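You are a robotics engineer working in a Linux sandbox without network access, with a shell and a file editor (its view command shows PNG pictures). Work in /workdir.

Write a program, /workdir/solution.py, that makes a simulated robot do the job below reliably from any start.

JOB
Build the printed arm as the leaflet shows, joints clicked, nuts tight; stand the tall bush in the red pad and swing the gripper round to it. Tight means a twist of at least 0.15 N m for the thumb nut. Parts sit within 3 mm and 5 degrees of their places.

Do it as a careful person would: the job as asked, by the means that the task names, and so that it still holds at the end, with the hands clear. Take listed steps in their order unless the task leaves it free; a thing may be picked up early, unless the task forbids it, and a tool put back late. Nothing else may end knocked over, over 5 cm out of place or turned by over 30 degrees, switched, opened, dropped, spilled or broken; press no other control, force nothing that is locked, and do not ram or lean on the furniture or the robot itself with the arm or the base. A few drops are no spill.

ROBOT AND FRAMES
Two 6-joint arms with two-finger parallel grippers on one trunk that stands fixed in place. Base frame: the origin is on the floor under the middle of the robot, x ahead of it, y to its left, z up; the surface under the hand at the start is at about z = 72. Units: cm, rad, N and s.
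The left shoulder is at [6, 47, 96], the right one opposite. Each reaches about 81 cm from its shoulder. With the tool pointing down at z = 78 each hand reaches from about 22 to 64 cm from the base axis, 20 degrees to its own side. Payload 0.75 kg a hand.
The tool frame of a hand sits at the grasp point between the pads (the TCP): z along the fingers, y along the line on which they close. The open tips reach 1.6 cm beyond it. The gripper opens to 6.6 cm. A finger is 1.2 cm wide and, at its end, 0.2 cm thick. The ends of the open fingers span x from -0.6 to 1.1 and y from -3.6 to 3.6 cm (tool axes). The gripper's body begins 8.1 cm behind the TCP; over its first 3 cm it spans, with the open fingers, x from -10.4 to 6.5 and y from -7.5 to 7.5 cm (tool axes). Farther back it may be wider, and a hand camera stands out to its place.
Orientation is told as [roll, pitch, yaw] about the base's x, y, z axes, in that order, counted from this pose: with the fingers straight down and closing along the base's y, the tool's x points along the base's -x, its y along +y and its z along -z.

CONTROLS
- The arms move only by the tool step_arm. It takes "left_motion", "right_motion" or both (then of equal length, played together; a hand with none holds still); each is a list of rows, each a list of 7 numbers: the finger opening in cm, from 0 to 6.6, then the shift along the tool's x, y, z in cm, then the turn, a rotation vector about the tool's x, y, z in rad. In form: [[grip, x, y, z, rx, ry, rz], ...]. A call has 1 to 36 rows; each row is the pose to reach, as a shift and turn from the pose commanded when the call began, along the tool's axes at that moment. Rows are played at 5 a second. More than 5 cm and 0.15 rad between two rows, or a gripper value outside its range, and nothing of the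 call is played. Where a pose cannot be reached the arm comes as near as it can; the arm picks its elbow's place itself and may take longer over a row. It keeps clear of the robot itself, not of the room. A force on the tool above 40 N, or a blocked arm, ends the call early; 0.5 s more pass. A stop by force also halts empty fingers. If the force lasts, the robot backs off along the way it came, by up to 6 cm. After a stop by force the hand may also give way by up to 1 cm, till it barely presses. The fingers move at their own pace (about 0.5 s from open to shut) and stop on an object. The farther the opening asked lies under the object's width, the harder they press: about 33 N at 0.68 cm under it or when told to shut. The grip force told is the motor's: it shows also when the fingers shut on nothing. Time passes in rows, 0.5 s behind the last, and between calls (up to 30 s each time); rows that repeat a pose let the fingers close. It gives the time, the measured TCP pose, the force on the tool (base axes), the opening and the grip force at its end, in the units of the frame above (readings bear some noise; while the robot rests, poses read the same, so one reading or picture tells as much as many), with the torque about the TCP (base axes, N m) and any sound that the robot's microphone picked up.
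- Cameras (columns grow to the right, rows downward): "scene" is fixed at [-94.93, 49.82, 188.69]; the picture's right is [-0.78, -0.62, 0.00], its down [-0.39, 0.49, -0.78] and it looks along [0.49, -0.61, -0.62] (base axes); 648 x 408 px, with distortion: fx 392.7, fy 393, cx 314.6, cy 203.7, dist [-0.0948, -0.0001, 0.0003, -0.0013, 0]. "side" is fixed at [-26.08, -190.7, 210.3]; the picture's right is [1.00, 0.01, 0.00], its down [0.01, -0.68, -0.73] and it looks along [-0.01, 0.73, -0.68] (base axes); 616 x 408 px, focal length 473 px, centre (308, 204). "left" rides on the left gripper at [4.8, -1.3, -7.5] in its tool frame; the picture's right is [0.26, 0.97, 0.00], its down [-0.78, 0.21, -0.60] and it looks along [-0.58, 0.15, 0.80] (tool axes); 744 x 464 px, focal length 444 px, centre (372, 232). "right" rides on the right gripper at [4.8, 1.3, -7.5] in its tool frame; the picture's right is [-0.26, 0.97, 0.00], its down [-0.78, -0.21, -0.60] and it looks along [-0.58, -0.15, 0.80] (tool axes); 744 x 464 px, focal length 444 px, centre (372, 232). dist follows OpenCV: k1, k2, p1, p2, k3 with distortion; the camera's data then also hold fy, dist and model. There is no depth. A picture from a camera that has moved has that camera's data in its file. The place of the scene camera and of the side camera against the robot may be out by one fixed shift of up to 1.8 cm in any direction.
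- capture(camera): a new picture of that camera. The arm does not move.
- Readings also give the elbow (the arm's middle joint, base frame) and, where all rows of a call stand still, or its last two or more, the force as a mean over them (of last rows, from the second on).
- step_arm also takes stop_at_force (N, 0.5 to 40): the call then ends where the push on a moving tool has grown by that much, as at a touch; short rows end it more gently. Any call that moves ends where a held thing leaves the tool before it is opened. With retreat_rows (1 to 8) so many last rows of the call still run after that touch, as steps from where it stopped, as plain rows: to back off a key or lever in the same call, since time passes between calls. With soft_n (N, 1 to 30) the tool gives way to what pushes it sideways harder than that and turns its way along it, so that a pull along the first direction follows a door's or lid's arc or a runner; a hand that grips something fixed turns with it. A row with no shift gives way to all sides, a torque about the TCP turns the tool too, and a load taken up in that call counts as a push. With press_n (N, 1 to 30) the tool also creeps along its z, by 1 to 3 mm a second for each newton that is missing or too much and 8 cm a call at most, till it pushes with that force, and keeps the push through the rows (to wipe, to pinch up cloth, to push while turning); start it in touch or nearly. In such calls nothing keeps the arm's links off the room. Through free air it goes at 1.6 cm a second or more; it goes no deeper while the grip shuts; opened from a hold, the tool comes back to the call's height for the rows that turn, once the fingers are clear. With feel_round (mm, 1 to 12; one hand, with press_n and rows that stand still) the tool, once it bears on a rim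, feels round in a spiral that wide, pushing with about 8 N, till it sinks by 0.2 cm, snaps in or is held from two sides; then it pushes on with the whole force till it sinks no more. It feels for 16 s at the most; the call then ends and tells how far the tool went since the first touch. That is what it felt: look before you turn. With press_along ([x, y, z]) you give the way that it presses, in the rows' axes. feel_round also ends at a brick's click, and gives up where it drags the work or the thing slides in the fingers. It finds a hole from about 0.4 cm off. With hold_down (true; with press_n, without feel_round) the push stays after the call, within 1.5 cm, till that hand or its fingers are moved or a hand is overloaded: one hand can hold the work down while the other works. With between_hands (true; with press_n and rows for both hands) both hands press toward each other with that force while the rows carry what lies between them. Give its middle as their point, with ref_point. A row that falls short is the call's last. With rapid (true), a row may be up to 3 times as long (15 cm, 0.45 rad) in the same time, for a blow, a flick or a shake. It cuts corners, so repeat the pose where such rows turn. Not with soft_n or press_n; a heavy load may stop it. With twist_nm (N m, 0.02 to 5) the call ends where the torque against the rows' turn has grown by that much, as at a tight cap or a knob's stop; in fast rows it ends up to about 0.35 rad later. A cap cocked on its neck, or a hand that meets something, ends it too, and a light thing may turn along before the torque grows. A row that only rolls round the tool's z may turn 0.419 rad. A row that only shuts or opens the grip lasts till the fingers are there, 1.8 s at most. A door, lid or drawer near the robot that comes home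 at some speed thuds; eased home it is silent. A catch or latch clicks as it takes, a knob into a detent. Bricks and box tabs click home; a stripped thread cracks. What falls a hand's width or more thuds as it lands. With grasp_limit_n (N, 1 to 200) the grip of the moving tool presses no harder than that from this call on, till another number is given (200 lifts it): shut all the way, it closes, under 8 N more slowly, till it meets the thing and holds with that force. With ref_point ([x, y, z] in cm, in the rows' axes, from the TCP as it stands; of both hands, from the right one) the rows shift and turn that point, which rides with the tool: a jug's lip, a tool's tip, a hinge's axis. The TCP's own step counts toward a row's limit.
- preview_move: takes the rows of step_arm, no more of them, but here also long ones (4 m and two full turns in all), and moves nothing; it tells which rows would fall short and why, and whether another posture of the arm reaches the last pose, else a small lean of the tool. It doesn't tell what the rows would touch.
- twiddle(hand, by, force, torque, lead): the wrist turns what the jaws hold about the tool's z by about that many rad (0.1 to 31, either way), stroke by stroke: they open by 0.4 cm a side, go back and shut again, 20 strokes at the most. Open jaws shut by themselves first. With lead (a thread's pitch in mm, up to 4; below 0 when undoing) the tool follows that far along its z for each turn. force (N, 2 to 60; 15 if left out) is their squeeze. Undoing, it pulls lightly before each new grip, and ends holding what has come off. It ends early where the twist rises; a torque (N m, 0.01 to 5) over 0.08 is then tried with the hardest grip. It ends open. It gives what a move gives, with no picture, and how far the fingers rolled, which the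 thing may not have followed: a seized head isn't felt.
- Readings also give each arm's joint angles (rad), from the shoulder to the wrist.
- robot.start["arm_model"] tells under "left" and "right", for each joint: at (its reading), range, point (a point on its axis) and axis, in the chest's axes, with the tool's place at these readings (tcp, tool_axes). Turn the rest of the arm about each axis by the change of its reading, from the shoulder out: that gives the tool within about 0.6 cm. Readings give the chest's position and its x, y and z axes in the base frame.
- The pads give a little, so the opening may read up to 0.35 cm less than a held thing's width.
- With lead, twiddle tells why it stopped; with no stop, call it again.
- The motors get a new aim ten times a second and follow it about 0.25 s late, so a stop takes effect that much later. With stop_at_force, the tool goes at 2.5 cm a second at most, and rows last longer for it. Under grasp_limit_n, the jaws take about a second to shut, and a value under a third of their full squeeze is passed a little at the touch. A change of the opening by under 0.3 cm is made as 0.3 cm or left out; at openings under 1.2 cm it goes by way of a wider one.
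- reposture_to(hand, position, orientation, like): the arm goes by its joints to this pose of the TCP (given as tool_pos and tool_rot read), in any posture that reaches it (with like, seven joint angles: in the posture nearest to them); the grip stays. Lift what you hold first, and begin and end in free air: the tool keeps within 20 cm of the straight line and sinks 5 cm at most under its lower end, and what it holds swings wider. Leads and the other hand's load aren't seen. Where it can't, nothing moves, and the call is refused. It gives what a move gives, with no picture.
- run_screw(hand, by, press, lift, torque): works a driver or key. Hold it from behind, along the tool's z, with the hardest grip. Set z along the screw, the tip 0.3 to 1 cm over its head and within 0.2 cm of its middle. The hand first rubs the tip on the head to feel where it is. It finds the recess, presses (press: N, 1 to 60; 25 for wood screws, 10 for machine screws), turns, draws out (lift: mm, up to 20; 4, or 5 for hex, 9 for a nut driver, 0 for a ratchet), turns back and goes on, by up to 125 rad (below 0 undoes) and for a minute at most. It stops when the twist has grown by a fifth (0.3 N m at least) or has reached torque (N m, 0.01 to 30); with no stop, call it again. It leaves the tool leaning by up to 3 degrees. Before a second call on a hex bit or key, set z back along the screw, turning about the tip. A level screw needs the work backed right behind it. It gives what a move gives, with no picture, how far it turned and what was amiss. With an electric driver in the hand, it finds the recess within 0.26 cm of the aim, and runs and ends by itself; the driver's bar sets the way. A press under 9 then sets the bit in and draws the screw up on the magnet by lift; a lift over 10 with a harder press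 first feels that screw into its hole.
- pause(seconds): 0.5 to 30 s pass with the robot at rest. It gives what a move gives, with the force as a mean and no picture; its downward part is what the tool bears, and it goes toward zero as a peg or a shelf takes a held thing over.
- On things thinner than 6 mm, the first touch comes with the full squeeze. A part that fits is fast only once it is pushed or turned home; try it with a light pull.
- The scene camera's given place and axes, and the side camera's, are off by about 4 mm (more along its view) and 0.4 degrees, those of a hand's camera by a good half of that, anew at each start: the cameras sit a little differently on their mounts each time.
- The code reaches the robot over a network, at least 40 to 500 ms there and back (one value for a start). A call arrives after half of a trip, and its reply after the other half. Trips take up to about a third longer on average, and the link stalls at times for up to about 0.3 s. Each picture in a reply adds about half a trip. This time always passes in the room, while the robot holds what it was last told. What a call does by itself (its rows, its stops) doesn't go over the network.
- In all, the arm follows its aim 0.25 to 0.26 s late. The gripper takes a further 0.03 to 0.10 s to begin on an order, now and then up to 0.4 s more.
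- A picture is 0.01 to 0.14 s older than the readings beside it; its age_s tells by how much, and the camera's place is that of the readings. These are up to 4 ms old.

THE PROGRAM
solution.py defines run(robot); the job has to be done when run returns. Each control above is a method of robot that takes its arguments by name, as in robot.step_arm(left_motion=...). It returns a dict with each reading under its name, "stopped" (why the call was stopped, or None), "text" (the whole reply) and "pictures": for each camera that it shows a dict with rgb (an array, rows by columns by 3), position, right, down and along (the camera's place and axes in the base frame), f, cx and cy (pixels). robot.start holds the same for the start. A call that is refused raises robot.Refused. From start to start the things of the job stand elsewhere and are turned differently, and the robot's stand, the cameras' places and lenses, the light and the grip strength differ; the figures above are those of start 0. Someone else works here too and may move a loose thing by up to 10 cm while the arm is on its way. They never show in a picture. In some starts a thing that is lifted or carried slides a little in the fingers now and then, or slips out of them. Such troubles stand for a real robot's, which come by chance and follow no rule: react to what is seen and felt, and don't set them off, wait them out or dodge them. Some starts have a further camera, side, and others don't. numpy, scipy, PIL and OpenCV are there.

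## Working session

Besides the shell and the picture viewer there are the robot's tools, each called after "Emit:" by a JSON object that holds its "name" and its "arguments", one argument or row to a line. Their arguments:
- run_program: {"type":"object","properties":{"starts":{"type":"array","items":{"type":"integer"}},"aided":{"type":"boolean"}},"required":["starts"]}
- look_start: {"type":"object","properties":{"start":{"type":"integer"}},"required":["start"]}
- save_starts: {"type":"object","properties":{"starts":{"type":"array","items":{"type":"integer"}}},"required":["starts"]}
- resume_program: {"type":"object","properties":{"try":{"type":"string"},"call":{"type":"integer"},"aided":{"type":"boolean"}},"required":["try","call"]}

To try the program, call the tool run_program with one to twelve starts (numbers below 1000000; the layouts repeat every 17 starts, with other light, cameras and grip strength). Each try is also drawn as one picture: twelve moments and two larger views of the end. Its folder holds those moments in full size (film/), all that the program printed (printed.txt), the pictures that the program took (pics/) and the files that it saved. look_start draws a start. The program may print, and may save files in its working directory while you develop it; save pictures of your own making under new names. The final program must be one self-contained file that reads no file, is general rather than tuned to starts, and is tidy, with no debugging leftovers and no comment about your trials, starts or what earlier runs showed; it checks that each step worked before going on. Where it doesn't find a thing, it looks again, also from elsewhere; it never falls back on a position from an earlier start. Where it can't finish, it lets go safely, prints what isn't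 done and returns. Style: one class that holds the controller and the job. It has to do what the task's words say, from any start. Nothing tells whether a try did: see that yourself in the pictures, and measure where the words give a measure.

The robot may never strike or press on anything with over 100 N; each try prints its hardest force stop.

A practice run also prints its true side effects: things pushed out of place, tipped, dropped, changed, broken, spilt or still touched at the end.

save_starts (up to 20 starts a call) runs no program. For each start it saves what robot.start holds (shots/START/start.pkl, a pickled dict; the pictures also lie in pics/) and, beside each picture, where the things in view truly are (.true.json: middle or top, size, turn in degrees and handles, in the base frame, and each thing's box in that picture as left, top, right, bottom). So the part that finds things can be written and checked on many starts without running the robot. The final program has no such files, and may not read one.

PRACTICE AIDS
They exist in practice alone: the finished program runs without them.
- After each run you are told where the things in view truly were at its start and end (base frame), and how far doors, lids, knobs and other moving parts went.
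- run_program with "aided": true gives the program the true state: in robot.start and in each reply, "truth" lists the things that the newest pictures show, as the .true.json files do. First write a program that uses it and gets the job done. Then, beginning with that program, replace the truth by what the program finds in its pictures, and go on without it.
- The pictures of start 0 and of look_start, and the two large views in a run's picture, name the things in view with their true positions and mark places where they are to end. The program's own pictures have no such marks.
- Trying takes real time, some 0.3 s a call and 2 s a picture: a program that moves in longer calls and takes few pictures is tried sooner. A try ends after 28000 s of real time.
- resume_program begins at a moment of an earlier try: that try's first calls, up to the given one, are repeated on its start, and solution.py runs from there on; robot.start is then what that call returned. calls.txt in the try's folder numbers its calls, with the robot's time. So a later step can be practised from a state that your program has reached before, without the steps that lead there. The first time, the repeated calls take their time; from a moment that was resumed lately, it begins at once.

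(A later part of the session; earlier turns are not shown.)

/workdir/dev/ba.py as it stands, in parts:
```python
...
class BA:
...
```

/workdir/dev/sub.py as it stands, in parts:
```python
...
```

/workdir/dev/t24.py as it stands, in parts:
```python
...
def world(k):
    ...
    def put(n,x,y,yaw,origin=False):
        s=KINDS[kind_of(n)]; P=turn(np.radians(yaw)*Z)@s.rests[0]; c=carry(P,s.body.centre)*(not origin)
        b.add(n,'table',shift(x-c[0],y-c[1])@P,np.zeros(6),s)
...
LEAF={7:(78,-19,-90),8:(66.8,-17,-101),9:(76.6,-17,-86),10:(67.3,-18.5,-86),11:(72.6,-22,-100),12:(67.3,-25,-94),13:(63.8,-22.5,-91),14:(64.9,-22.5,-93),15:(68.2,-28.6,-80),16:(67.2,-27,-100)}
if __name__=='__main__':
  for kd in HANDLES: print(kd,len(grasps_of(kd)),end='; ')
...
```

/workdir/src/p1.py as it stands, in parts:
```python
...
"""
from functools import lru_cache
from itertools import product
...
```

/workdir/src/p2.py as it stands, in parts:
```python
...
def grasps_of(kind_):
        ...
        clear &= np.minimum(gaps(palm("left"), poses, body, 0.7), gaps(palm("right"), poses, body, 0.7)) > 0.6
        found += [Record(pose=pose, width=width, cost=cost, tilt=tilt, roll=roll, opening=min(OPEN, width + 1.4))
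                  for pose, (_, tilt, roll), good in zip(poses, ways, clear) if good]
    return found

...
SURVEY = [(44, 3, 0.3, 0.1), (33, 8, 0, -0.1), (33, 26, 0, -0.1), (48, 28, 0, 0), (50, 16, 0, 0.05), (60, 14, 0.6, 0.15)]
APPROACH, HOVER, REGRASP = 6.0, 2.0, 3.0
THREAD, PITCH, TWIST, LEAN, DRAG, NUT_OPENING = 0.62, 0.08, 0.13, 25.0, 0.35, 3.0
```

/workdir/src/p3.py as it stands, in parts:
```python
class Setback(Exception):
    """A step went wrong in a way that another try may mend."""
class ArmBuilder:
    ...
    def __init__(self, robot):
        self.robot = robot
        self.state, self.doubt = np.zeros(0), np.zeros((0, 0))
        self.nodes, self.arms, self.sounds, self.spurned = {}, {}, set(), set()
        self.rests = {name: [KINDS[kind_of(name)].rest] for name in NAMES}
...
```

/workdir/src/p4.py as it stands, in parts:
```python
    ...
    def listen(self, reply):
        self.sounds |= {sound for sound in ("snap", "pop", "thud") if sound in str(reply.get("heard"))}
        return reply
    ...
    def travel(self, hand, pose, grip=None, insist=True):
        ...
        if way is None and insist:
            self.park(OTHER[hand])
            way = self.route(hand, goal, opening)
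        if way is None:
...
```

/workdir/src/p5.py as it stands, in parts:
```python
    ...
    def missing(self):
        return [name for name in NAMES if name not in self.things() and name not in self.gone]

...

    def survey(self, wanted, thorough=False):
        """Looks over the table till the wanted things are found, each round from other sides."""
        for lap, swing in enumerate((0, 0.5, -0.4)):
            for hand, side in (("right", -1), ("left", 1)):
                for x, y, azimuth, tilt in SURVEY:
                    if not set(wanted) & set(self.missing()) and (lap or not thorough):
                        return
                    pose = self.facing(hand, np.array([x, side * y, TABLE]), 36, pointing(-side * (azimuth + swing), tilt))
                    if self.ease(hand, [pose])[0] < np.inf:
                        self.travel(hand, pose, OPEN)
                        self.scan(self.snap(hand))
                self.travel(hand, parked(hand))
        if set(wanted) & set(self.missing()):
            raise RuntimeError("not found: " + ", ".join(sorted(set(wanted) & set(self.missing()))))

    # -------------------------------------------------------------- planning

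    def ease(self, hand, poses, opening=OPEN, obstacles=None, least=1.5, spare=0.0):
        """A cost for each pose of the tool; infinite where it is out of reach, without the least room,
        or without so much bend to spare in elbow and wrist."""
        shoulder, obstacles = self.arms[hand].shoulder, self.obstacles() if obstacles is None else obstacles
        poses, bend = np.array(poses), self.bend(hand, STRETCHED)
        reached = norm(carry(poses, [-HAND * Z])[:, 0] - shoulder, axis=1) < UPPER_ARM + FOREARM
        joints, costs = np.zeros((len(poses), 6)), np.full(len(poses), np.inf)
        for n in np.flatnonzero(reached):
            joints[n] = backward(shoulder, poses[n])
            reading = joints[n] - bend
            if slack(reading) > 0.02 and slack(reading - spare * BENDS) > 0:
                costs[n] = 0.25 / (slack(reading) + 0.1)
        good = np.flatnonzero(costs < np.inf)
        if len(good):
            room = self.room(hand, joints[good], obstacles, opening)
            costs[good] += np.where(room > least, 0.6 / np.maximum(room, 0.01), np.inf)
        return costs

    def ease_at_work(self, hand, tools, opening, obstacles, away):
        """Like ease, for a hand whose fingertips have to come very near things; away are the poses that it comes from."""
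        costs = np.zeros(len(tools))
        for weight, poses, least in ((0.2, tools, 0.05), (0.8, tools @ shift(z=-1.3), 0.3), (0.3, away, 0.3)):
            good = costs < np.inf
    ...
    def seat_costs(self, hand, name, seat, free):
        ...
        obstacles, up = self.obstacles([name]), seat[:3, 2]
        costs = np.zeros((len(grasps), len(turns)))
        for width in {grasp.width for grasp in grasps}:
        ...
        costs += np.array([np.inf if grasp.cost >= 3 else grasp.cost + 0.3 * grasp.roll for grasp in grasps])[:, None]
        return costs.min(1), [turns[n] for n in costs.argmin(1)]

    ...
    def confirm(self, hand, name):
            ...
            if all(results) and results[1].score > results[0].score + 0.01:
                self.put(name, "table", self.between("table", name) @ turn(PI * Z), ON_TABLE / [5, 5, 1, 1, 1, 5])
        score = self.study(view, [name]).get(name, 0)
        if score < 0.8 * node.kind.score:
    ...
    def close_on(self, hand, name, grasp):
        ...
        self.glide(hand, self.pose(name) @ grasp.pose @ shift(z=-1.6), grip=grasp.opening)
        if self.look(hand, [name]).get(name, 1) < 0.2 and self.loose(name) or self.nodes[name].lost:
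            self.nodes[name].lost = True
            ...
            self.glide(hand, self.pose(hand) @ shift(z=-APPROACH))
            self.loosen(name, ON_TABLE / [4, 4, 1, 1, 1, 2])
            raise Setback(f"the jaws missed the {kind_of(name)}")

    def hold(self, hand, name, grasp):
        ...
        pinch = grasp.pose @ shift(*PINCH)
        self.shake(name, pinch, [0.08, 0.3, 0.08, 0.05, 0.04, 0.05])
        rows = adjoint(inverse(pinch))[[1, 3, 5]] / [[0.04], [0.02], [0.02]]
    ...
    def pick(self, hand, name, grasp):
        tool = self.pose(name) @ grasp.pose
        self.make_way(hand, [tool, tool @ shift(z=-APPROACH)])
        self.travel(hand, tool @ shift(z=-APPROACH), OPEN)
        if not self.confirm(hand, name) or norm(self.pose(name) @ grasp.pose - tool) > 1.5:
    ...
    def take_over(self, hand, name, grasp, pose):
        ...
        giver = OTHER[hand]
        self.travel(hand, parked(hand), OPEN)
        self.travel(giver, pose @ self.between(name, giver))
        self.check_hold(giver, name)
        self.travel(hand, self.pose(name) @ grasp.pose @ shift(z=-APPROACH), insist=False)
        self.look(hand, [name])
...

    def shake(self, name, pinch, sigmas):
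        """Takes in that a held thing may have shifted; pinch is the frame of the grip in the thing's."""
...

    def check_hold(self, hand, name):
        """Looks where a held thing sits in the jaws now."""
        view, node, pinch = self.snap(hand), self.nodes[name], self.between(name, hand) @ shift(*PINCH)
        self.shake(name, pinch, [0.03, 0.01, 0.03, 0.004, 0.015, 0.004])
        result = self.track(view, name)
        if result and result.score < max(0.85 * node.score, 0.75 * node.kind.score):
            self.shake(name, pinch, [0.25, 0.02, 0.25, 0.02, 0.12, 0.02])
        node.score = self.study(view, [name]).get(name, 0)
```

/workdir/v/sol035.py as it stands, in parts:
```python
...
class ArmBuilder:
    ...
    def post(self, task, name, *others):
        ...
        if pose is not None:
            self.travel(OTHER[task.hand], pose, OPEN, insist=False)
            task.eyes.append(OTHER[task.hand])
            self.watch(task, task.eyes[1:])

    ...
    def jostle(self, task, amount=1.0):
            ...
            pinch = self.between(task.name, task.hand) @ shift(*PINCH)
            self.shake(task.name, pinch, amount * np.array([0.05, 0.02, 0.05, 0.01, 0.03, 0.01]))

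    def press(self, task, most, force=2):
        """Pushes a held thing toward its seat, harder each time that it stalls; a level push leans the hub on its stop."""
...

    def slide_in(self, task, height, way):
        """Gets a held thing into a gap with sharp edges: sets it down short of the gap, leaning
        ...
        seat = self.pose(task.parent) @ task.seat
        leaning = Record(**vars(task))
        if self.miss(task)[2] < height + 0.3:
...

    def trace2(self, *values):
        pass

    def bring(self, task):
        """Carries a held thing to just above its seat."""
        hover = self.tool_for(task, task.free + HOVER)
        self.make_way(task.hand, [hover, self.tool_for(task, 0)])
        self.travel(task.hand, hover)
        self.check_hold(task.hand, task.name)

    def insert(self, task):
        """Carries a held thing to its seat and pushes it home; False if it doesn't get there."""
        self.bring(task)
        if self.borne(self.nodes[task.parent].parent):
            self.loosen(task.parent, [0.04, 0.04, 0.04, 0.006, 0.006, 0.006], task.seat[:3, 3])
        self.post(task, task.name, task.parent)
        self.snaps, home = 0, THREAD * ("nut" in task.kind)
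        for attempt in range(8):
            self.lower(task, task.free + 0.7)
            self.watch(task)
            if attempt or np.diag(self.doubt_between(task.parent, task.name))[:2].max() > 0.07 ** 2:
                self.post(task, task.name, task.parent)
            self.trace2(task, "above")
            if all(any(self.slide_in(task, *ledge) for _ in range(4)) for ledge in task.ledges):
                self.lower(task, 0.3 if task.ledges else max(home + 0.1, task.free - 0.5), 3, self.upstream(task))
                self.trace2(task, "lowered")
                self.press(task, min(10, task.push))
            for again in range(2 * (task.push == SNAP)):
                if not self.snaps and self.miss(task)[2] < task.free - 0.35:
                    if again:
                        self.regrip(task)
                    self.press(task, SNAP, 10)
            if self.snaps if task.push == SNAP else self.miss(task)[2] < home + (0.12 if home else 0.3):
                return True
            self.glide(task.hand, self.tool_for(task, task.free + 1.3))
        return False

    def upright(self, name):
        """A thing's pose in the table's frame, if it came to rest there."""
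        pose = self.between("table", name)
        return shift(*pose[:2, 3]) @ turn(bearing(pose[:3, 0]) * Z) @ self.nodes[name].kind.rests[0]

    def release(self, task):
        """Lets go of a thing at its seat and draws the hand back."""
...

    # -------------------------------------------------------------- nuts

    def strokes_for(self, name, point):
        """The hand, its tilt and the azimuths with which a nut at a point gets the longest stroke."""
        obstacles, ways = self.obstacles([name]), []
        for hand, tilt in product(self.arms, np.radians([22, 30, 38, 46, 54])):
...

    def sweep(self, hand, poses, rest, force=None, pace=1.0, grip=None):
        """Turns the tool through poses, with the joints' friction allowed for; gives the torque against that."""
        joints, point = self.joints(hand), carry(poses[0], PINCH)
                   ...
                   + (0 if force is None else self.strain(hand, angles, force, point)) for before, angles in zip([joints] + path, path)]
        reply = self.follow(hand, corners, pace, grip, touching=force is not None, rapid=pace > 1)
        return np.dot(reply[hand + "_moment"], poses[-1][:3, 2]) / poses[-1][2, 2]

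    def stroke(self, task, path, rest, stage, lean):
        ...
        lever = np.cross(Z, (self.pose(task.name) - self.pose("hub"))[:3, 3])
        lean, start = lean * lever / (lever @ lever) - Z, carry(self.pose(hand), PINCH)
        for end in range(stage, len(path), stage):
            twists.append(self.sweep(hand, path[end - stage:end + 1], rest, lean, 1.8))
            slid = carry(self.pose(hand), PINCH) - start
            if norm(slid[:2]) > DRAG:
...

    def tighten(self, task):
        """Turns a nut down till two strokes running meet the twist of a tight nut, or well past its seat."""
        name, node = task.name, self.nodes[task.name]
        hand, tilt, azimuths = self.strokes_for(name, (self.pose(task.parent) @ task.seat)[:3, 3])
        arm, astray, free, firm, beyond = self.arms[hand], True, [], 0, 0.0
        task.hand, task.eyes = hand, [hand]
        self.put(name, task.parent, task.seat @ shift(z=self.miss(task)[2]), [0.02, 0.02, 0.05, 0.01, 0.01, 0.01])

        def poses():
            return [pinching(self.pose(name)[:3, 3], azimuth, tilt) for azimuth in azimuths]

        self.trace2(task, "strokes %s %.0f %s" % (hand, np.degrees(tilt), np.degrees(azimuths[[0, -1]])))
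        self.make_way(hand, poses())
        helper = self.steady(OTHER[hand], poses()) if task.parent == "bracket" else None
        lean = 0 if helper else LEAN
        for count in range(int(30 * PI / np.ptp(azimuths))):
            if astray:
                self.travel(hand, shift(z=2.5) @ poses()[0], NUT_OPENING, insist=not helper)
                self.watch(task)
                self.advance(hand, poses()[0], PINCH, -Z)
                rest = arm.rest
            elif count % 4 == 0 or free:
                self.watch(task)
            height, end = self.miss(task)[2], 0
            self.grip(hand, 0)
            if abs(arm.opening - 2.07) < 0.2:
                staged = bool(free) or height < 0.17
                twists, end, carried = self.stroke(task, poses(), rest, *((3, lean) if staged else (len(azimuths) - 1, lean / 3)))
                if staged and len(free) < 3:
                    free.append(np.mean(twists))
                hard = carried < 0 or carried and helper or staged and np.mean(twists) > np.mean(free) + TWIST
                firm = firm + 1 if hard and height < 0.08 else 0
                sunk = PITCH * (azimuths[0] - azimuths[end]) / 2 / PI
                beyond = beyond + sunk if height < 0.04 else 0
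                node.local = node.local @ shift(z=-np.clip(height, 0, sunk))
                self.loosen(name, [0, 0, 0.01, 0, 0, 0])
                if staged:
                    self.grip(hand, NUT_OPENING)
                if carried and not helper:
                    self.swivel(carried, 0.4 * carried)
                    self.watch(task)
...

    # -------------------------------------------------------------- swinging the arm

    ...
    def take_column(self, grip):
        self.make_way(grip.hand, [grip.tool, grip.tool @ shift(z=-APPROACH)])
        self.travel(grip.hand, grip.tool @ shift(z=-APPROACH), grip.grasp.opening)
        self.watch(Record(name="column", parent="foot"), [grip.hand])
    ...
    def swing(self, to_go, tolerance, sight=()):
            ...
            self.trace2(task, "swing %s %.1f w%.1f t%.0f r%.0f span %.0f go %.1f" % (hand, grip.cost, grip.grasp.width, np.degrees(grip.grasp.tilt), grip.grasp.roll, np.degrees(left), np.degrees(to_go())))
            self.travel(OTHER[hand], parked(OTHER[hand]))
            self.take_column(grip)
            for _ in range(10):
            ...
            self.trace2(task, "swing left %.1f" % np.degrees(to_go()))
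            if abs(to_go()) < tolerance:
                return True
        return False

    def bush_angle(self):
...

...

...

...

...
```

```bash
cd /workdir/dev && grep -h "left the tool\|slipped" ../runs/03[57]_start*/log.txt | cut -c1-170; cat > ed2.py <<'EOF'
from sub import *
sub('p4','if sound in str(reply.get("heard"))}','if sound in reply["text"]}')
sub('p3','self.sounds, self.spurned = {}, {}, set(), set()','self.sounds, self.failures = {}, {}, set(), Counter()')
sub('p1','from functools import','from collections import Counter\nfrom functools import')
sub('p2','''        found += [Record(pose=pose, width=width, cost=cost, tilt=tilt, roll=roll, opening=min(OPEN, width + 1.4))
                  for pose, (_, tilt, roll), good in zip(poses, ways, clear) if good]''','''        opening = min(OPEN, width + 1.4)
        lowest = carry(KINDS[kind_].rest @ poses, np.r_[jaws(opening).corners, palm("left").corners])[..., 2].min(1)
        found += [Record(pose=pose, width=width, cost=cost, tilt=tilt, roll=roll, opening=opening, from_table=height > 0.05)
                  for pose, (_, tilt, roll), good, height in zip(poses, ways, clear, lowest) if good]''')
# ---- p5
sub('p5',' and name not in self.gone]',']')
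cut('p5','    def survey(self','    # -------------------------------------------------------------- planning','''    def survey(self, wanted, thorough=False):
        """Looks over the table till the wanted things are found, each round from other sides."""
        for lap, (swing, reach) in enumerate(((0, 36), (0.5, 40), (-0.4, 32))):
            for hand, side in (("right", -1), ("left", 1)):
                for x, y, azimuth, tilt in SURVEY:
                    if not set(wanted) & set(self.missing()) and (lap or not thorough):
                        return
                    pose = self.facing(hand, np.array([x, side * y, TABLE]), reach, pointing(-side * (azimuth + swing), tilt))
                    if self.ease(hand, [pose])[0] < np.inf:
                        with suppress(Setback):
                            self.park(OTHER[hand])
                            self.travel(hand, pose, OPEN)
                            self.scan(self.snap(hand))

    def inspect(self, name):
        """Tells from several near views on which side a fallen thing lies."""
        sort, rests = self.nodes[name].kind, self.rests[name]
        point, merits, views = carry(self.pose(name), sort.body.centre), np.zeros(len(rests)), 0
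        for hand in sorted(self.arms, key=lambda hand: norm(point - self.arms[hand].shoulder)):
            radial = bearing(point - self.arms[hand].shoulder)
            tools = np.array([self.facing(hand, point, 15 + 2 * sort.body.radius, pointing(radial + swing, tilt), 130)
                              for swing in np.linspace(-1.5, 1.5, 7) for tilt in (-0.2, 0.1)])
            for tool in thin(tools[self.ease(hand, tools) < np.inf], 4 - views) if views < 4 else ():
                self.park(OTHER[hand])
                self.travel(hand, tool, OPEN)
                self.nodes[name].lost, view, views = True, self.snap(hand), views + 1
                self.study(view)
                found = [result for result in self.sightings(view, sort, rests)
                         if norm(carry(self.pose(view.camera) @ result.pose, sort.body.centre) - point) < 2]
                merits += [max([0] + [(result.score - GOOD) * np.sqrt(len(result.edges)) for result in found if result.rest is rest])
                           for rest in rests]
                self.nodes[name].lost = False
        if merits.any():
            self.trace3("inspected %s %s" % (name, merits.round(1)))
            self.rests[name], self.nodes[name].lost = [rests[np.argmax(merits)]], True
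            self.search(view, [name])
            self.survey([name])

''')
sub('p1','from functools import','from contextlib import suppress\nfrom functools import')
sub('p5','''costs[n] = 0.25 / (slack(reading) + 0.1)''','''costs[n] = 0.25 / (slack(reading) + 0.1) + 25 * max(0, 0.95 - reading[2]) ** 2''')
cut('p5','''        costs = np.zeros((len(grasps), len(turns)))''','''        return costs.min(1)''','''        costs = np.full((len(grasps), len(turns)), np.inf)
        for width in {grasp.width for grasp in grasps if grasp.cost < 3}:
            which = [n for n, grasp in enumerate(grasps) if grasp.width == width and grasp.cost < 3]
            tools = np.array([seat @ twin @ grasps[n].pose for n in which for twin in turns])
            _, first, again = np.unique(tools.round(3) + 0.0, axis=0, return_index=True, return_inverse=True)
            cost = self.ease_at_work(hand, tools[first], width + 0.4, obstacles, shift(*(free + HOVER) * up) @ tools[first])
            costs[which] = cost[again.ravel()].reshape(len(which), -1)
        costs += np.array([grasp.cost + 0.3 * grasp.roll for grasp in grasps])[:, None]
''')
sub('p5','''                self.put(name, "table", self.between("table", name) @ turn(PI * Z), ON_TABLE / [5, 5, 1, 1, 1, 5])
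''','''                self.put(name, "table", self.between("table", name) @ turn(PI * Z), np.zeros(6))
                self.skid(name, 0.2)
''')
sub('p5','''        if self.look(hand, [name]).get(name, 1) < 0.2 and self.loose(name) or self.nodes[name].lost:''','''        if self.look(hand, [name]).get(name, 1) < 0.2 and self.loose(name) or self.nodes[name].lost:''')
sub('p5','''            self.loosen(name, ON_TABLE / [4, 4, 1, 1, 1, 2])
''','''            if self.loose(name):
                self.skid(name, 0.3)
''')
sub('p5','self.shake(name, pinch, [0.08, 0.3, 0.08, 0.05, 0.04, 0.05])','self.loosen(name, [0.08, 0.3, 0.08, 0.05, 0.04, 0.05], pinch)')
sub('p5','self.shake(name, pinch, [0.03, 0.01, 0.03, 0.004, 0.015, 0.004])','self.loosen(name, [0.03, 0.01, 0.03, 0.004, 0.015, 0.004], pinch)')
sub('p5','self.shake(name, pinch, [0.25, 0.02, 0.25, 0.02, 0.12, 0.02])','self.loosen(name, [0.25, 0.02, 0.25, 0.02, 0.12, 0.02], pinch)')
cut('p5','    def shake(self','    def check_hold','')
sub('p5','''        self.make_way(hand, [tool, tool @ shift(z=-APPROACH)])
''','''        self.park(OTHER[hand])
''')
sub('p5','''        self.travel(hand, parked(hand), OPEN)
        self.travel(giver''','''        self.park(hand)
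        self.travel(giver''')
sub('p5','grasp.pose @ shift(z=-APPROACH), insist=False)','grasp.pose @ shift(z=-APPROACH), OPEN, insist=False)')
open('/workdir/src/p5.py','a').write('''
    def drag(self, name):
        """Draws a thing that can't be gripped where it lies into the open, with the shut jaws pressed on its top."""
        body, pose, obstacles = self.nodes[name].kind.body, self.pose(name), self.obstacles([name])
        corners = carry(pose, body.pieces[0])
        top, ways = np.r_[corners.mean(0)[:2], corners[:, 2].max()], []
        tools = np.array([pinching(top, *way, low=0) for way in product(np.arange(12) * PI / 6, (0, 0.3, 0.6, 0.9), (0, PI))])
        for angle, hand in product(np.arange(12) * PI / 6, self.arms):
            move = 4 * np.array([np.cos(angle), np.sin(angle), 0])
            poses = np.array([shift(*share * move) @ pose for share in (0, 0.15, 0.5, 1)])
            room = np.min([gaps(body, inverse(place) @ poses, other, 3) for other, place in obstacles], 0)
            if room.min() > min(room[0] - 0.1, 0.5):
                costs = sum(self.ease(hand, shift(*step) @ tools, 0, obstacles, 0.15) for step in (2 * Z, 0 * Z, move / 2, move))
                ways.append((0.1 * costs.min() - room[-1] + 0.2 * norm((top + move)[:2] - MIDDLE), hand, tools[np.argmin(costs)], move))
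        cost, hand, tool, move = min(ways, key=lambda way: way[0], default=[np.inf] * 4)
        if cost == np.inf:
            raise RuntimeError(f"no way to hold the {kind_of(name)}")
        self.trace3("drag %s %s %.1f %s" % (name, hand, cost, move))
        self.park(OTHER[hand])
        self.travel(hand, shift(z=2) @ tool, OPEN)
        self.look(hand, [name])
        tool = self.pose(name) @ inverse(pose) @ tool
        self.grip(hand, 0)
        self.advance(hand, shift(z=-0.3) @ tool, TIP, -Z, patience=2)
        self.bear(hand, self.pose(hand), -4 * Z, top)
        self.glide(hand, shift(*move) @ self.pose(hand), 0.2, push=(-4 * Z, top + move / 2))
        self.glide(hand, shift(z=3) @ self.pose(hand))
        self.nodes[name].lost = True

    def put_down(self, hand, name):
        """Leaves a held thing on a free spot of the table, on any side that the grip allows."""
        obstacles, opening = self.obstacles(), min(OPEN, self.arms[hand].opening + 0.6)
        for rise, rest in product((0, 0.7, 2, 5), rests_of(kind_of(name))):
            tools = shift(z=rise) @ self.free_spots(name, rest) @ self.between(name, hand)
            costs = self.ease_at_work(hand, tools, opening, obstacles, shift(z=3) @ tools)
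            if np.any(costs < np.inf):
                self.travel(hand, shift(z=3) @ tools[np.argmin(costs)])
                self.advance(hand, shift(z=-0.1) @ tools[np.argmin(costs)], PINCH, -Z, patience=2)
                break
        self.lose(name)
        self.grip(hand, opening)
        self.glide(hand, self.pose(hand) @ shift(z=-4))

    def recover(self):
        """Frees both hands and parks them."""
        for hand, arm in self.arms.items():
            if arm.grip == 0 and not self.held(hand):
                self.grip(hand, min(OPEN, arm.opening + 1))
                self.glide(hand, self.pose(hand) @ shift(z=-4))
        for hand in self.arms:
            for name in self.held(hand):
                self.put_down(hand, name)
        with suppress(Setback):
            self.park("left")
        self.park("right")
        self.park("left")
''')
sub('p2','APPROACH, HOVER, REGRASP =','MIDDLE = (38, 0)\nAPPROACH, HOVER, REGRASP =')
# ---- p6
sub('p6','''            self.travel(OTHER[task.hand], pose, OPEN, insist=False)
            task.eyes.append(OTHER[task.hand])
            self.watch(task, task.eyes[1:])''','''            with suppress(Setback):
                self.travel(OTHER[task.hand], pose, OPEN, insist=False)
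                task.eyes.append(OTHER[task.hand])
                self.watch(task, task.eyes[1:])
        if self.nodes[task.name].lost:
            raise Setback(f"the {kind_of(task.name)} has fallen")''')
sub('p6','self.shake(task.name, pinch, amount * np.array([0.05, 0.02, 0.05, 0.01, 0.03, 0.01]))','self.loosen(task.name, amount * np.array([0.05, 0.02, 0.05, 0.01, 0.03, 0.01]), pinch)')
cut('p6','    def press(self','    def slide_in','''    def thrust(self, task, force):
        """A push toward a seat; a level one leans the hub on its stop and spares the arm's soft waist."""
        way, point = -(self.pose(task.parent) @ task.seat)[:3, 2], self.pose(task.name)[:3, 3]
        if abs(way[2]) > 0.5:
            return force * way
        lever, soft = (np.cross(Z, point - axis) for axis in (self.pose("hub")[:3, 3], self.arms[task.hand].shoulder))
        push, across = force * (way + 0.5 * lever / (lever @ lever)), soft - (soft @ way) * way
        return push - (push @ soft - np.clip(push @ soft, -WAIST_TORQUE, WAIST_TORQUE)) * across / (across @ across)

    def rock(self, task, force):
        """Keeps pushing a held thing while it is tipped round in a shrinking spiral, so that it doesn't bind."""
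        pose, tool = self.pose(task.name), self.tool_for(task, self.miss(task)[2] - 0.3)
        tips = [turn(size * np.array([np.cos(n), np.sin(n), 0])) for n, size in enumerate(np.linspace(0.045, 0, 14))]
        return self.sweep(task.hand, [pose @ tip @ inverse(pose) @ tool for tip in tips], self.arms[task.hand].rest, self.thrust(task, force), 0.2)

    def press(self, task, least, most):
        """Pushes a held thing toward its seat, harder each time that it stalls."""
        forces = [force for force in (2, 5, *range(FIRM, 30, 3)) if least <= force <= most]
        for _ in range(30):
            height = self.miss(task)[2]
            reply = self.bear(task.hand, self.tool_for(task, height - 0.3), self.thrust(task, forces[0]), self.pose(task.name)[:3, 3])
            self.trace2(task, "bear %d" % forces[0], reply)
            if height - self.miss(task)[2] < 0.06:
                if most > FIRM and not self.sounds and not reply["stopped"]:
                    reply = self.rock(task, forces[0])
                    self.trace2(task, "rock %d" % forces[0], reply)
                forces.pop(0)
            miss = self.miss(task)
            if not forces or self.sounds or reply["stopped"] or norm(miss[:2]) > 0.45 or miss[2] < -0.6:
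                break
        self.bear(task.hand, self.pose(task.hand), 0 * Z, self.pose(task.name)[:3, 3], 0.3)
        if "pop" in self.sounds:
            raise RuntimeError(f"a joint came apart when the {task.kind} was pressed")
        self.jostle(task)
        self.watch(task)
        self.trace2(task, "looked")

''')
cut('p6','    def bring(self','    # -------------------------------------------------------------- nuts','''    def bring(self, task):
        """Carries a held thing to just above its seat."""
        self.park(OTHER[task.hand])
        self.travel(task.hand, self.tool_for(task, task.free + HOVER))
        self.check_hold(task.hand, task.name)

    def insert(self, task):
        """Carries a held thing to its seat, pushes it home and lets go."""
        self.bring(task)
        home, clicks = THREAD * ("nut" in task.kind), task.push > FIRM
        for attempt in range(4 if clicks else 6):
            if self.borne(self.nodes[task.parent].parent):
                self.loosen(task.parent, [0.04, 0.04, 0.04, 0.006, 0.006, 0.006], shift(*task.seat[:3, 3]))
            if not attempt:
                self.post(task, task.name, task.parent)
            self.lower(task, task.free + 0.7)
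            self.watch(task)
            if attempt or np.diag(self.doubt_between(task.parent, task.name))[:2].max() > 0.07 ** 2:
                self.post(task, task.name, task.parent)
            self.trace2(task, "above")
            self.sounds.clear()
            if all(any(self.slide_in(task, *ledge) for _ in range(4)) for ledge in task.ledges):
                self.lower(task, 0.3 if task.ledges else max(home + 0.1, task.free - 0.5), 3, self.upstream(task))
                self.trace2(task, "lowered")
                self.press(task, 0, min(FIRM, task.push))
            if clicks and not self.sounds and self.miss(task)[2] < task.free - 0.35:
                self.press(task, FIRM, task.push)
            miss = self.miss(task)
            if "snap" in self.sounds if clicks else miss[2] < home + (0.12 if home else 0.3) and norm(miss[:2]) < 0.3:
                return self.release(task)
            self.glide(task.hand, self.tool_for(task, task.free + 1.3))
            self.jostle(task, 2)
        raise Setback(f"the {task.kind} doesn't go on")

    def lay(self, task):
        """Carries a held thing to a spot on the table and leaves it there."""
        task.eyes = [task.hand]
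        self.sounds.clear()
        self.bring(task)
        self.lower(task, 0.1, patience=2)
        self.press(task, 0, task.push)
        self.release(task)

    def release(self, task):
        """Lets go of a thing at its seat, draws the hand back and looks whether the thing stays."""
        hand, name, node = task.hand, task.name, self.nodes[task.name]
        self.attach(name, task.parent)
        node.seat, self.rests[name] = task.seat, [node.kind.rest]
        self.grip(hand, min(OPEN, self.arms[hand].opening + 0.6))
        self.loosen(name, [0.05, 0.05, 0.1, 0.02, 0.02, 0.02])
        if task.parent == "table":
            pose = self.between("table", name)
            self.loosen(name, [0.1, 0.1, 0.2, 0.1, 0.1, 0.03])
            self.learn("table", name, shift(*pose[:2, 3]) @ turn(bearing(pose[:3, 0]) * Z) @ node.kind.rest,
                       np.diag([0, 0, 1, 1, 1, 0] / ON_TABLE ** 2))
        self.glide(hand, self.pose(hand) @ shift(z=-4))
        score = self.watch(task)
        self.trace2(task, "released")
        self.trace2(task, "score %.2f" % score)
        if node.lost or score < GOOD and task.push <= FIRM:
            self.seek(task)

    def seek(self, task):
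        """Looks over the table for a thing that doesn't show well at its seat."""
        pose = self.between(task.parent, task.name)
        self.lose(task.name)
        self.survey([task.name])
        if task.name in self.things():
            raise Setback(f"the {task.kind} has fallen")
        self.put(task.name, task.parent, pose, [0.1, 0.1, 0.1, 0.02, 0.02, 0.02])

''')
cut('p6','        obstacles, ways = self.obstacles([name]), []','    def sweep','''        obstacles = self.obstacles([name])
        for spare, fewest in ((0.12, 7), (0.09, 7), (0.06, 5)):
            ways = []
            for hand, tilt in product(self.arms, np.radians([22, 30, 38, 46, 54, 60])):
                azimuths = bearing(point - self.arms[hand].shoulder) + np.radians(np.arange(72, -73, -6))
                tools = np.array([pinching(point, azimuth, tilt) for azimuth in azimuths])
                costs = sum(self.ease(hand, shift(z=rise) @ tools, NUT_OPENING, obstacles, 0.27, spare) for rise in (0, 1.2))
                for span in np.split(np.arange(len(costs)), np.flatnonzero(costs == np.inf)):
                    span = span[costs[span] < np.inf]
                    if len(span) >= fewest:
                        ways.append((len(span) - 6 * tilt, hand, tilt, azimuths[span]))
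            if ways:
                return max(ways, key=lambda way: way[0])[1:]
        raise RuntimeError(f"no room to turn the {kind_of(name)}")

''')
sub('p6',"allowed for; gives the torque against that.","allowed for.")
sub('p6','''        reply = self.follow(hand, corners, pace, grip, touching=force is not None, rapid=pace > 1)
        return np.dot(reply[hand + "_moment"], poses[-1][:3, 2]) / poses[-1][2, 2]
''','''        return self.follow(hand, corners, pace, grip, touching=force is not None, rapid=pace > 1)
''')
sub('p6','''        lean, start = lean * lever / (lever @ lever) - Z, carry(self.pose(hand), PINCH)''','''        down = 3 if self.miss(task)[2] > THREAD - 0.1 else 1
        lean, start = lean * lever / (lever @ lever) - down * Z, carry(self.pose(hand), PINCH)''')
sub('p6','''            twists.append(self.sweep(hand, path[end - stage:end + 1], rest, lean, 1.8))
''','''            reply = self.sweep(hand, path[end - stage:end + 1], rest, lean, 1.8)
            twists.append(np.dot(reply[hand + "_moment"], path[end][:3, 2]) / path[end][2, 2])
''')
cut('p6','    def tighten(self','    # -------------------------------------------------------------- swinging','''    def tighten(self, task):
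        """Turns a nut down till two strokes running meet the twist of a tight nut, or well past its seat."""
        name, node = task.name, self.nodes[task.name]
        hand, tilt, azimuths = self.strokes_for(name, (self.pose(task.parent) @ task.seat)[:3, 3])
        arm, astray, free, firm, beyond, misses = self.arms[hand], True, [], 0, 0.0, 0
        task.hand, task.eyes = hand, [hand]
        self.put(name, task.parent, task.seat @ shift(z=self.miss(task)[2]), [0.02, 0.02, 0.05, 0.01, 0.01, 0.01])

        def poses():
            return [pinching(self.pose(name)[:3, 3], azimuth, tilt) for azimuth in azimuths]

        def off():
            return norm(carry(self.pose(hand), PINCH) - carry(poses()[0], PINCH))

        self.trace2(task, "strokes %s %.0f %s" % (hand, np.degrees(tilt), np.degrees(azimuths[[0, -1]])))
        self.park(hand)
        helper = self.steady(OTHER[hand], poses()) if task.parent == "bracket" else self.park(OTHER[hand])
        lean = 0 if helper else LEAN
        for count in range(int(30 * PI / np.ptp(azimuths))):
            if astray:
                self.travel(hand, shift(z=2.5) @ poses()[0], NUT_OPENING, insist=not helper)
                self.watch(task)
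                self.advance(hand, poses()[0], PINCH, -Z)
                rest = arm.rest
            elif count % 4 == 0 or free:
                self.watch(task)
            height, end, misses = self.miss(task)[2], 0, misses + 1
            if off() < 0.45:
                self.grip(hand, 0)
            if abs(arm.opening - 2.07) < 0.2:
                staged, misses = bool(free) or height < 0.17, 0
                twists, end, carried = self.stroke(task, poses(), rest, *((3, lean) if staged else (len(azimuths) - 1, lean / 3)))
                if staged and len(free) < 3:
                    free.append(np.mean(twists))
                hard = carried < 0 or carried and helper or staged and np.mean(twists) > np.mean(free) + TWIST
                firm = firm + 1 if hard and height < 0.08 else 0
                sunk = PITCH * (azimuths[0] - azimuths[end]) / 2 / PI
                beyond = beyond + sunk if height < 0.04 else 0
                node.local = node.local @ shift(z=-np.clip(height, 0, sunk))
                self.loosen(name, [0, 0, 0.01, 0, 0, 0])
                if staged:
                    self.grip(hand, NUT_OPENING)
                if carried and not helper:
                    self.swivel(carried, 0.4 * carried)
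                    self.watch(task)
            elif misses > 2 and arm.opening < 1.2:
                self.lose(name)
                raise Setback(f"the {task.kind} has come off its stud")
            elif misses > 5:
                raise Setback(f"the jaws keep missing the {task.kind}")
            else:
                self.swivel(0, 0.1)
            self.jostle(task, 0.5)
            if firm == 2 or beyond > 1.5 * PITCH:
                break
            self.sweep(hand, poses()[end::-1], rest, None, 1.8, NUT_OPENING)
            rest, astray = (rest + arm.rest) / 2, off() > 0.35 or not end
            self.trace2(task, "back %.1f firm %d" % (10 * off(), firm))
            if astray:
                self.glide(hand, shift(z=2) @ self.pose(hand))
        self.glide(hand, shift(z=3) @ self.pose(hand), grip=NUT_OPENING)
        if helper:
            self.leave_column(helper)
        self.loosen(name, [0, 0, 0.1, 0, 0, 0])
        for clamped in ("clamp", "motor") if task.parent == "bracket" else ():
            self.put(clamped, "bracket", self.nodes[clamped].seat, [0.04, 0.04, 0.05, 0.015, 0.015, 0.015])
        self.watch(task)
        self.trace2(task, "looked")
        if not (firm == 2 or beyond > 1.5 * PITCH) or self.miss(task)[2] > 0.12:
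            raise Setback(f"the {task.kind} isn't tight")

''')
sub('p6','''        self.make_way(grip.hand, [grip.tool, grip.tool @ shift(z=-APPROACH)])
''','''        self.park(OTHER[grip.hand])
''')
sub('p6','''            self.travel(OTHER[hand], parked(OTHER[hand]))
''','')
sub('p6','''            if abs(to_go()) < tolerance:
                return True
        return False
''','''            if abs(to_go()) < tolerance:
                return task
        raise Setback("the hub doesn't get to its angle")
''')
cut('p6','    # -------------------------------------------------------------- the job','    def meeting','''    # -------------------------------------------------------------- ways from the table to a seat

    def spare(self, kind_):
        return [name for name in self.things() if kind_of(name) == kind_ and self.loose(name)]

    def pickings(self, name):
        """The cost of picking a thing up, for each hand and number of a grasp with which that can be done."""
        costs = {hand: self.pick_costs(hand, name, [self.pose(name)])[0] for hand in self.arms}
        return {(hand, n): cost + self.failures[kind_of(name), hand, n] for hand in costs for n, cost in enumerate(costs[hand]) if cost < np.inf}

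    def seatings(self, name, step):
        """The ways straight to a step's seat, for each hand and number of a grasp that has one."""
        seat, ways = self.pose(step.parent) @ step.seat, {}
        for hand, arm in self.arms.items():
            costs, turns = self.seat_costs(hand, name, seat, step.free)
            costs += 12 * max(0, step.push * abs(np.cross(seat[:3, 3] - arm.shoulder, seat[:3, 2])[2]) / WAIST_TORQUE - 1)
            for n in np.flatnonzero(costs < np.inf):
                ways[hand, n] = amended(step, seat=step.seat @ turns[n], cost=costs[n] + self.failures[step.kind, hand, n], passes=[])
        return ways

''')
cut('p6','    def plan_passing',None,'''    def passings(self, name, costs, ways):
        """New ways that begin with passing a thing on from one of some grasps, each with its cost, to the other hand."""
        grasps, onward, found = grasps_of(kind_of(name)), costs_of(ways), {}
        for giver, taker in OTHER.items():
            firsts, seconds = thin(ranked(costs, giver), 24), thin(ranked(onward, taker), 24)
            if len(firsts) and len(seconds):
                pair = [[grasps[n] for n in which] for which in (firsts, seconds)]
                room = apart(*pair) if giver == "left" else apart(*pair[::-1]).T
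                later = np.where(room > 0, 0.3 / (np.abs(room) + 0.2), np.inf) + [onward[taker, m] for m in seconds]
                total = later + [[costs[giver, n]] for n in firsts]
                for flat in thin(np.argsort(total, None)[:min(200, np.sum(total < np.inf))], 24):
                    n, m = firsts[flat // len(seconds)], seconds[flat % len(seconds)]
                    cost, pose = self.meeting(name, {giver: grasps[n], taker: grasps[m]})
                    way = amended(ways[taker, m], cost=cost + REGRASP + later.flat[flat], passes=[(taker, m, pose)] + ways[taker, m].passes)
                    found = merged(found, {(giver, n): way})
        return found

    def free_spots(self, name, rest):
        """Poses on the table at which a thing rests well clear of all others."""
        sort, obstacles = self.nodes[name].kind, self.obstacles([name])
        middle = shift(*-carry(rest, sort.body.centre) * [1, 1, 0]) @ rest
        yaws = np.arange(12) * PI / 6
        poses = np.array([shift(x, y, TABLE) @ turn(yaw * Z) @ middle for x, y, yaw in product(range(30, 51, 5), range(-28, 22, 6), yaws)])
        room = np.min([gaps(sort.body, inverse(place) @ poses, body, 3) for body, place in obstacles], 0)
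        return poses[room > 2.5]

    def layings(self, name, costs, ways):
        """New ways that begin with laying a thing, held in one of some grasps, on a spot from which a way leads on."""
        grasps, spots = grasps_of(kind_of(name)), self.free_spots(name, self.nodes[name].kind.rest)
        costs, later = ({key: cost for key, cost in some.items() if grasps[key[1]].from_table} for some in (costs, costs_of(ways)))
        onward, found = np.full(len(spots), np.inf), {}
        for hand in self.arms:
            which = ranked(later, hand)[:12:2]
            totals = self.pick_costs(hand, name, spots, which) + [later[hand, n] for n in which]
            onward = np.minimum(onward, np.min(totals, 1, initial=np.inf))
        good = np.argsort(onward)[:np.sum(onward < np.inf)]
        good = np.r_[good[:30], thin(good[30:], 50)]
        for hand in self.arms if len(good) else ():
            which = ranked(costs, hand)
            which = np.r_[which[:8], thin(which[8:], 12)]
            for n, totals in zip(which, self.pick_costs(hand, name, spots[good], which).T + onward[good]):
                found[hand, n] = Record(cost=totals.min(), parent="table", seat=shift(z=-TABLE) @ spots[good[np.argmin(totals)]],
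                                        free=0.3, push=2, passes=[])
        return merged(found)

    def plan(self, step):
        """The best way toward a step: straight to the seat, else by a spot on the table or through the other hand.

        Where the part can't be gripped at all, the plan has no holds.
        """
        names, grasps = self.spare(step.kind), grasps_of(step.kind)
        ways, picks = self.seatings(names[0], step), {name: self.pickings(name) for name in names}
        if not ways:
            raise Setback(f"no way to the seat of the {step.kind}")
        name = min(names, key=lambda name: (cheapest(picks[name], ways)[0], -len(picks[name])))
        picks = picks[name]
        usual = {(hand, n): 0.5 * (grasp.cost + grasp.tilt) for hand in self.arms for n, grasp in enumerate(grasps) if grasp.from_table}
        for widen in (None, self.passings, self.layings) if picks else ():
            ways = merged(ways, widen(name, usual, ways)) if widen else ways
            if cheapest(picks, ways)[0] > min(picks.values()) + min(costs_of(ways).values()) + REGRASP:
                ways = merged(ways, self.layings(name, picks, ways))
            if cheapest(picks, ways)[0] == np.inf:
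                ways = merged(ways, self.passings(name, picks, ways))
            cost, key = cheapest(picks, ways)
            if key:
                holds = [(*key, None), *ways[key].passes]
                return amended(ways[key], kind=step.kind, name=name, cost=cost, holds=holds, hand=holds[-1][0])
        return Record(name=name, holds=[])

    # -------------------------------------------------------------- the job

    def fetch(self, step):
        """Finds a part for a step, and carries it on: to its seat, or to a better spot on the table."""
        if not self.spare(step.kind):
            self.survey([name for name in self.missing() if kind_of(name) == step.kind][:1])
        for name in self.spare(step.kind):
            if len(self.rests[name]) > 1:
                self.inspect(name)
        if not self.spare(step.kind):
            raise Setback(f"the {step.kind} isn't to be found")
        task = self.task = self.plan(step)
        if not task.holds:
            return self.drag(task.name)
        self.trace2(task, "plan")
        for hand, n, pose in task.holds:
            self.failures[step.kind, hand, n] += 1
            grasp = grasps_of(step.kind)[n]
            self.pick(hand, task.name, grasp) if pose is None else self.take_over(hand, task.name, grasp, pose)
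        self.trace2(task, "picked")
        self.lay(task) if task.parent == "table" else self.insert(task)

    def seated(self, step):
        """Whether the part that was last taken up is at a step's seat."""
        return self.task and self.nodes[self.task.name].parent == step.parent

    def mount(self, step):
        """Does a step of the leaflet, or what is left of it."""
        if step.kind != "bush" and self.borne("column") and self.hub_angle() < -0.09 and not self.seated(step):
            self.swing(lambda: -self.hub_angle(), 0.04)
        for _ in range(5):
            if not self.seated(step):
                self.fetch(step)
        if not self.seated(step):
            raise Setback(f"the {step.kind} doesn't get to its seat")
        if "nut" in step.kind:
            self.tighten(self.task)

    def serve(self):
        """Swings the gripper round to the bush, and looks whether that still stands."""
        if not self.seated(STEPS[-1]):
            self.swing(lambda: -self.hub_angle(), 0.04)
            self.mount(STEPS[-1])
        self.task.eyes = self.swing(self.bush_angle, 0.015, ("bush", "finger 1", "finger 2")).eyes
        if len(self.task.eyes) > 1 and self.watch(self.task) < GOOD:
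            self.seek(self.task)

    def persist(self, action, *arguments):
        """Does something; after a setback, frees the hands and tries again."""
        for attempt in range(6):
            try:
                if attempt:
                    self.recover()
                return action(*arguments)
            except Setback as setback:
                print("Setback:", setback)
                self.trace3(setback)
        raise RuntimeError("too many setbacks")

    def work(self):
        done = 0
        try:
            self.survey(NAMES, thorough=True)
            if "stand" not in self.nodes:
                raise RuntimeError("the stand isn't to be found")
            for step in STEPS:
                self.task = None
                self.failures.clear()
                self.persist(self.mount, step)
                done += 1
            self.persist(self.serve)
            print("The arm is built, and its gripper is at the bush.")
        except (RuntimeError, self.robot.Refused) as trouble:
            print(f"Stopped: {trouble}. Not done:", *(step.kind + "," for step in STEPS[done:]), "the swing to the bush.")
        with suppress(Setback, RuntimeError, self.robot.Refused):
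            self.persist(self.recover)


def run(robot):
    ArmBuilder(robot).work()
''')
sub('p3','''class Setback(''','''def amended(record, **changes):
    return Record(**{**vars(record), **changes})


def costs_of(ways):
    return {key: way.cost for key, way in ways.items()}


def ranked(costs, hand):
    """The numbers of a hand's grasps, the cheapest first."""
    return np.array(sorted((n for owner, n in costs if owner == hand), key=lambda n: costs[hand, n]), int)


def merged(*tables):
    """The cheapest way of several tables for each hand and grasp that has one."""
    entries = sorted((entry for table in tables for entry in table.items()), key=lambda entry: -entry[1].cost)
    return {key: way for key, way in entries if way.cost < np.inf}


def cheapest(costs, ways):
    """The least sum of a grasp's cost and of its way's, and that hand and grasp."""
    return min(((cost + ways[key].cost, key) for key, cost in costs.items() if key in ways), default=(np.inf, None))


class Setback(''')
sub('p3','        self.robot = robot\n','        self.robot, self.task = robot, None\n')
sub('p6','leaning = Record(**vars(task))','leaning = amended(task)')
sub('p6','''    def trace2(self, *values):
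        pass
''','''    def trace2(self, *values):
        pass

    def trace3(self, *values):
        pass
''')
EOF
python ed2.py && sed -i 's/s.rests\[0\]/s.rest/' t24.py && cat > t24b.py <<'EOF'
from t24 import *
import os
only=[a for a in sys.argv[1:] if not a.isdigit()]
def show(T):
    G=grasps_of(T.kind)
    return ' %.1f'%T.cost+''.join('%s(w%.1f t%d r%d%s)'%(h[0],G[n].width,np.degrees(G[n].tilt),G[n].roll,'' if p is None else ' @%d'%p[2,3]) for h,n,p in T.holds)
if __name__=='__main__':
 for k in map(int,[a for a in sys.argv[1:] if a.isdigit()]):
    b=world(k); out=[]; t=time.time()
    for s in STEPS:
        if not b.spare(s.kind): continue
        txt=s.kind+':'; name=b.spare(s.kind)[0]
        if not only or s.kind in only:
          try:
            for i in range(3):
                T=b.plan(s); name=T.name
                if not T.holds: txt+=' DRAG'; break
                txt+=show(T)
                if T.parent!='table': break
                txt+='->[%.0f %.0f %.0f]'%(*T.seat[:2,3],np.degrees(bearing(T.seat[:3,0]))); b.put(name,'table',T.seat,np.zeros(6))
          except (Setback,RuntimeError) as e: txt+=' FAIL'
          if 'nut' in s.kind:
            try: h,tl,az=b.strokes_for(name,(b.pose(s.parent)@s.seat)[:3,3]); txt+=' {%s t%d %d..%d}'%(h[0],np.degrees(tl),*np.degrees(az[[0,-1]]))
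            except RuntimeError: txt+=' {NONE}'
          out.append(txt)
        b.put(name,s.parent,s.seat,np.zeros(6))
    print(k,'%.0fs'%(time.time()-t),' | '.join(out),flush=True)
EOF
python - <<'EOF'
from off import *
for k in HANDLES:
    t=time.time(); R=rests_of(k); G=grasps_of(k); print(k,len(G),sum(g.from_table for g in G),'%.1fs'%(time.time()-t),[tuple(np.round(r[2],2).tolist()) for r in R])
EOF
(python t24b.py 0 > /tmp/a.txt 2>&1 & python t24b.py 9 > /tmp/b.txt 2>&1; wait; cat /tmp/a.txt /tmp/b.txt)
```

```text
990 1555    ! step_arm stopped in row 1 (right hand): the held thing left the tool; the commanded pose is now the measured one ['stops so far', 'stopped in row 1 (right h
875 1412    ! step_arm stopped in row 6 (right hand): the held thing left the tool; the commanded pose is now the measured one ['stops so far', 'stopped in row 6 (right h
848 1258    ! step_arm stopped in row 2 (right hand): the held thing left the tool; the commanded pose is now the measured one ['stopped in row 2 (right hand)']
40 70    ! step_arm stopped in row 7 (right hand): the held thing left the tool; the commanded pose is now the measured one ['stopped in row 7 (right hand)']
40 70   SETBACK the finger slipped out of the right hand
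foot 422 273 0.1s [(0.0, 0.0, 1.0, 0.0), (-0.0, 0.0, -1.0, 2.33), (-0.0, -1.0, 0.0, 2.26), (0.0, 1.0, 0.0, 2.26), (1.0, 0.0, 0.0, 4.85)]
column 833 813 0.1s [(0.0, 0.0, 1.0, 0.0), (0.0, 1.0, 0.0, 1.2), (-0.0, -1.0, 0.0, 1.2), (1.0, 0.0, 0.0, 1.9), (-1.0, 0.0, 0.0, 1.9)]
bracket 966 836 0.2s [(0.0, 0.0, 1.0, 0.0), (-0.0, -1.0, 0.0, 2.6), (0.0, 1.0, 0.0, 2.6), (-1.0, 0.0, 0.0, 3.1), (1.0, 0.0, 0.0, 3.1)]
motor 562 140 0.2s [(0.0, -0.02, 1.0, 1.88), (-0.0, 0.0, -1.0, 1.85), (-0.94, -0.09, 0.32, 2.32), (0.94, -0.09, 0.32, 2.32), (-0.0, -1.0, 0.0, 6.83)]
clamp 308 150 0.1s [(0.0, 0.0, 1.0, 0.0), (-0.0, 0.0, -1.0, 1.0), (-0.0, -1.0, 0.0, 1.09), (0.0, 1.0, 0.0, 1.09), (-1.0, 0.0, 0.0, 3.4), (1.0, 0.0, 0.0, 3.4)]
brass nut 1188 270 0.1s [(0.0, 0.0, 1.0, 0.0), (-0.0, 0.0, -1.0, 1.4), (0.16, 0.99, 0.0, 1.06)]
black nut 1188 270 0.1s [(0.0, 0.0, 1.0, 0.0), (-0.0, 0.0, -1.0, 1.4), (0.16, 0.99, 0.0, 1.06)]
upper arm 531 359 0.1s [(0.0, 0.0, 1.0, 0.0), (0.17, -0.03, -0.99, 1.52), (0.15, 0.99, -0.0, 2.0), (-0.27, -0.96, -0.0, 2.0), (-0.24, -0.85, -0.46, 2.33)]
forearm 148 58 0.0s [(0.0, 0.0, 1.0, 0.0), (-0.0, -0.07, -1.0, 1.31), (0.97, 0.22, -0.0, 1.5), (-0.98, -0.18, 0.0, 1.5), (0.79, 0.18, -0.58, 1.92), (-0.8, -0.14, -0.58, 1.92)]
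cap 1188 270 0.1s [(0.0, 0.0, 1.0, 0.0), (-0.0, 0.0, -1.0, 1.32), (-0.45, -0.89, 0.0, 1.19)]
body 176 60 0.1s [(0.0, 0.0, 1.0, 0.0), (-0.0, -0.32, -0.95, 1.52), (0.0, 1.0, 0.0, 2.99), (0.0, 0.86, -0.51, 3.18), (-0.72, -0.7, 0.0, 1.2), (0.72, -0.7, 0.0, 1.2)]
finger 240 43 0.1s [(0.0, 0.0, 1.0, 0.0), (-1.0, 0.07, 0.0, 0.79), (1.0, 0.07, 0.0, 0.79), (-0.0, 0.0, -1.0, 1.2)]
bush 1188 306 0.2s [(0.0, 0.0, 1.0, 0.0), (-0.16, -0.99, 0.0, 1.04), (-0.0, 0.0, -1.0, 3.58)]
0 32s foot: 3.4l(w4.5 t48 r0) | brass nut: 3.1r(w2.1 t28 r0) {r t38 90..12} | brass nut: 2.6l(w2.1 t28 r0) {l t38 16..-103} | column: 6.9l(w1.0 t48 r0)->[30 14 -150] 1.7l(w2.4 t42 r0) | bracket: 6.0l(w1.2 t70 r0) | motor: 17.5l(w3.4 t28 r0)->[38 2 -90] 11.0r(w3.4 t35 r0)l(w3.4 t10 r0 @96) | clamp: 4.0l(w2.2 t48 r0) | black nut: 2.9l(w2.1 t48 r0) {r t54 85..1} | black nut: 2.6l(w2.1 t42 r0) {l t54 4..-91} | upper arm: 2.9r(w4.0 t10 r0) | forearm: 2.5r(w3.0 t0 r0) | cap: 2.3r(w2.4 t10 r0) | body: 2.9r(w4.2 t42 r0) | finger: 3.8r(w1.6 t28 r0) | finger: 4.2r(w1.6 t28 r3) | bush: 1.7r(w2.1 t28 r0)
9 32s foot: 5.4l(w4.5 t42 r0) | brass nut: 3.8l(w2.1 t48 r0) {r t46 75..9} | brass nut: 2.8l(w2.1 t35 r0) {l t38 -4..-76} | column: 2.2l(w2.4 t55 r0) | bracket: 4.3l(w5.2 t55 r0) | motor: 17.6l(w3.7 t10 r0)->[33 7 -60] 12.1r(w3.4 t20 r0)l(w3.4 t0 r0 @95) | clamp: 10.9r(w2.2 t35 r0)l(w2.2 t70 r0 @99) | black nut: 4.1l(w2.1 t55 r0) {r t59 70..10} | black nut: 2.9l(w2.1 t48 r0) {l t54 -10..-70} | upper arm: 8.9r(w0.9 t35 r0)->[31 -24 30] 2.9r(w4.0 t0 r0) | forearm: 3.8r(w3.0 t28 r0) | cap: 2.3r(w2.4 t10 r0) | body: 4.6r(w4.2 t48 r3) | finger: 3.5r(w1.6 t20 r0) | finger: 4.8r(w1.6 t0 r0) | bush: 1.8r(w2.1 t28 r0)
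```

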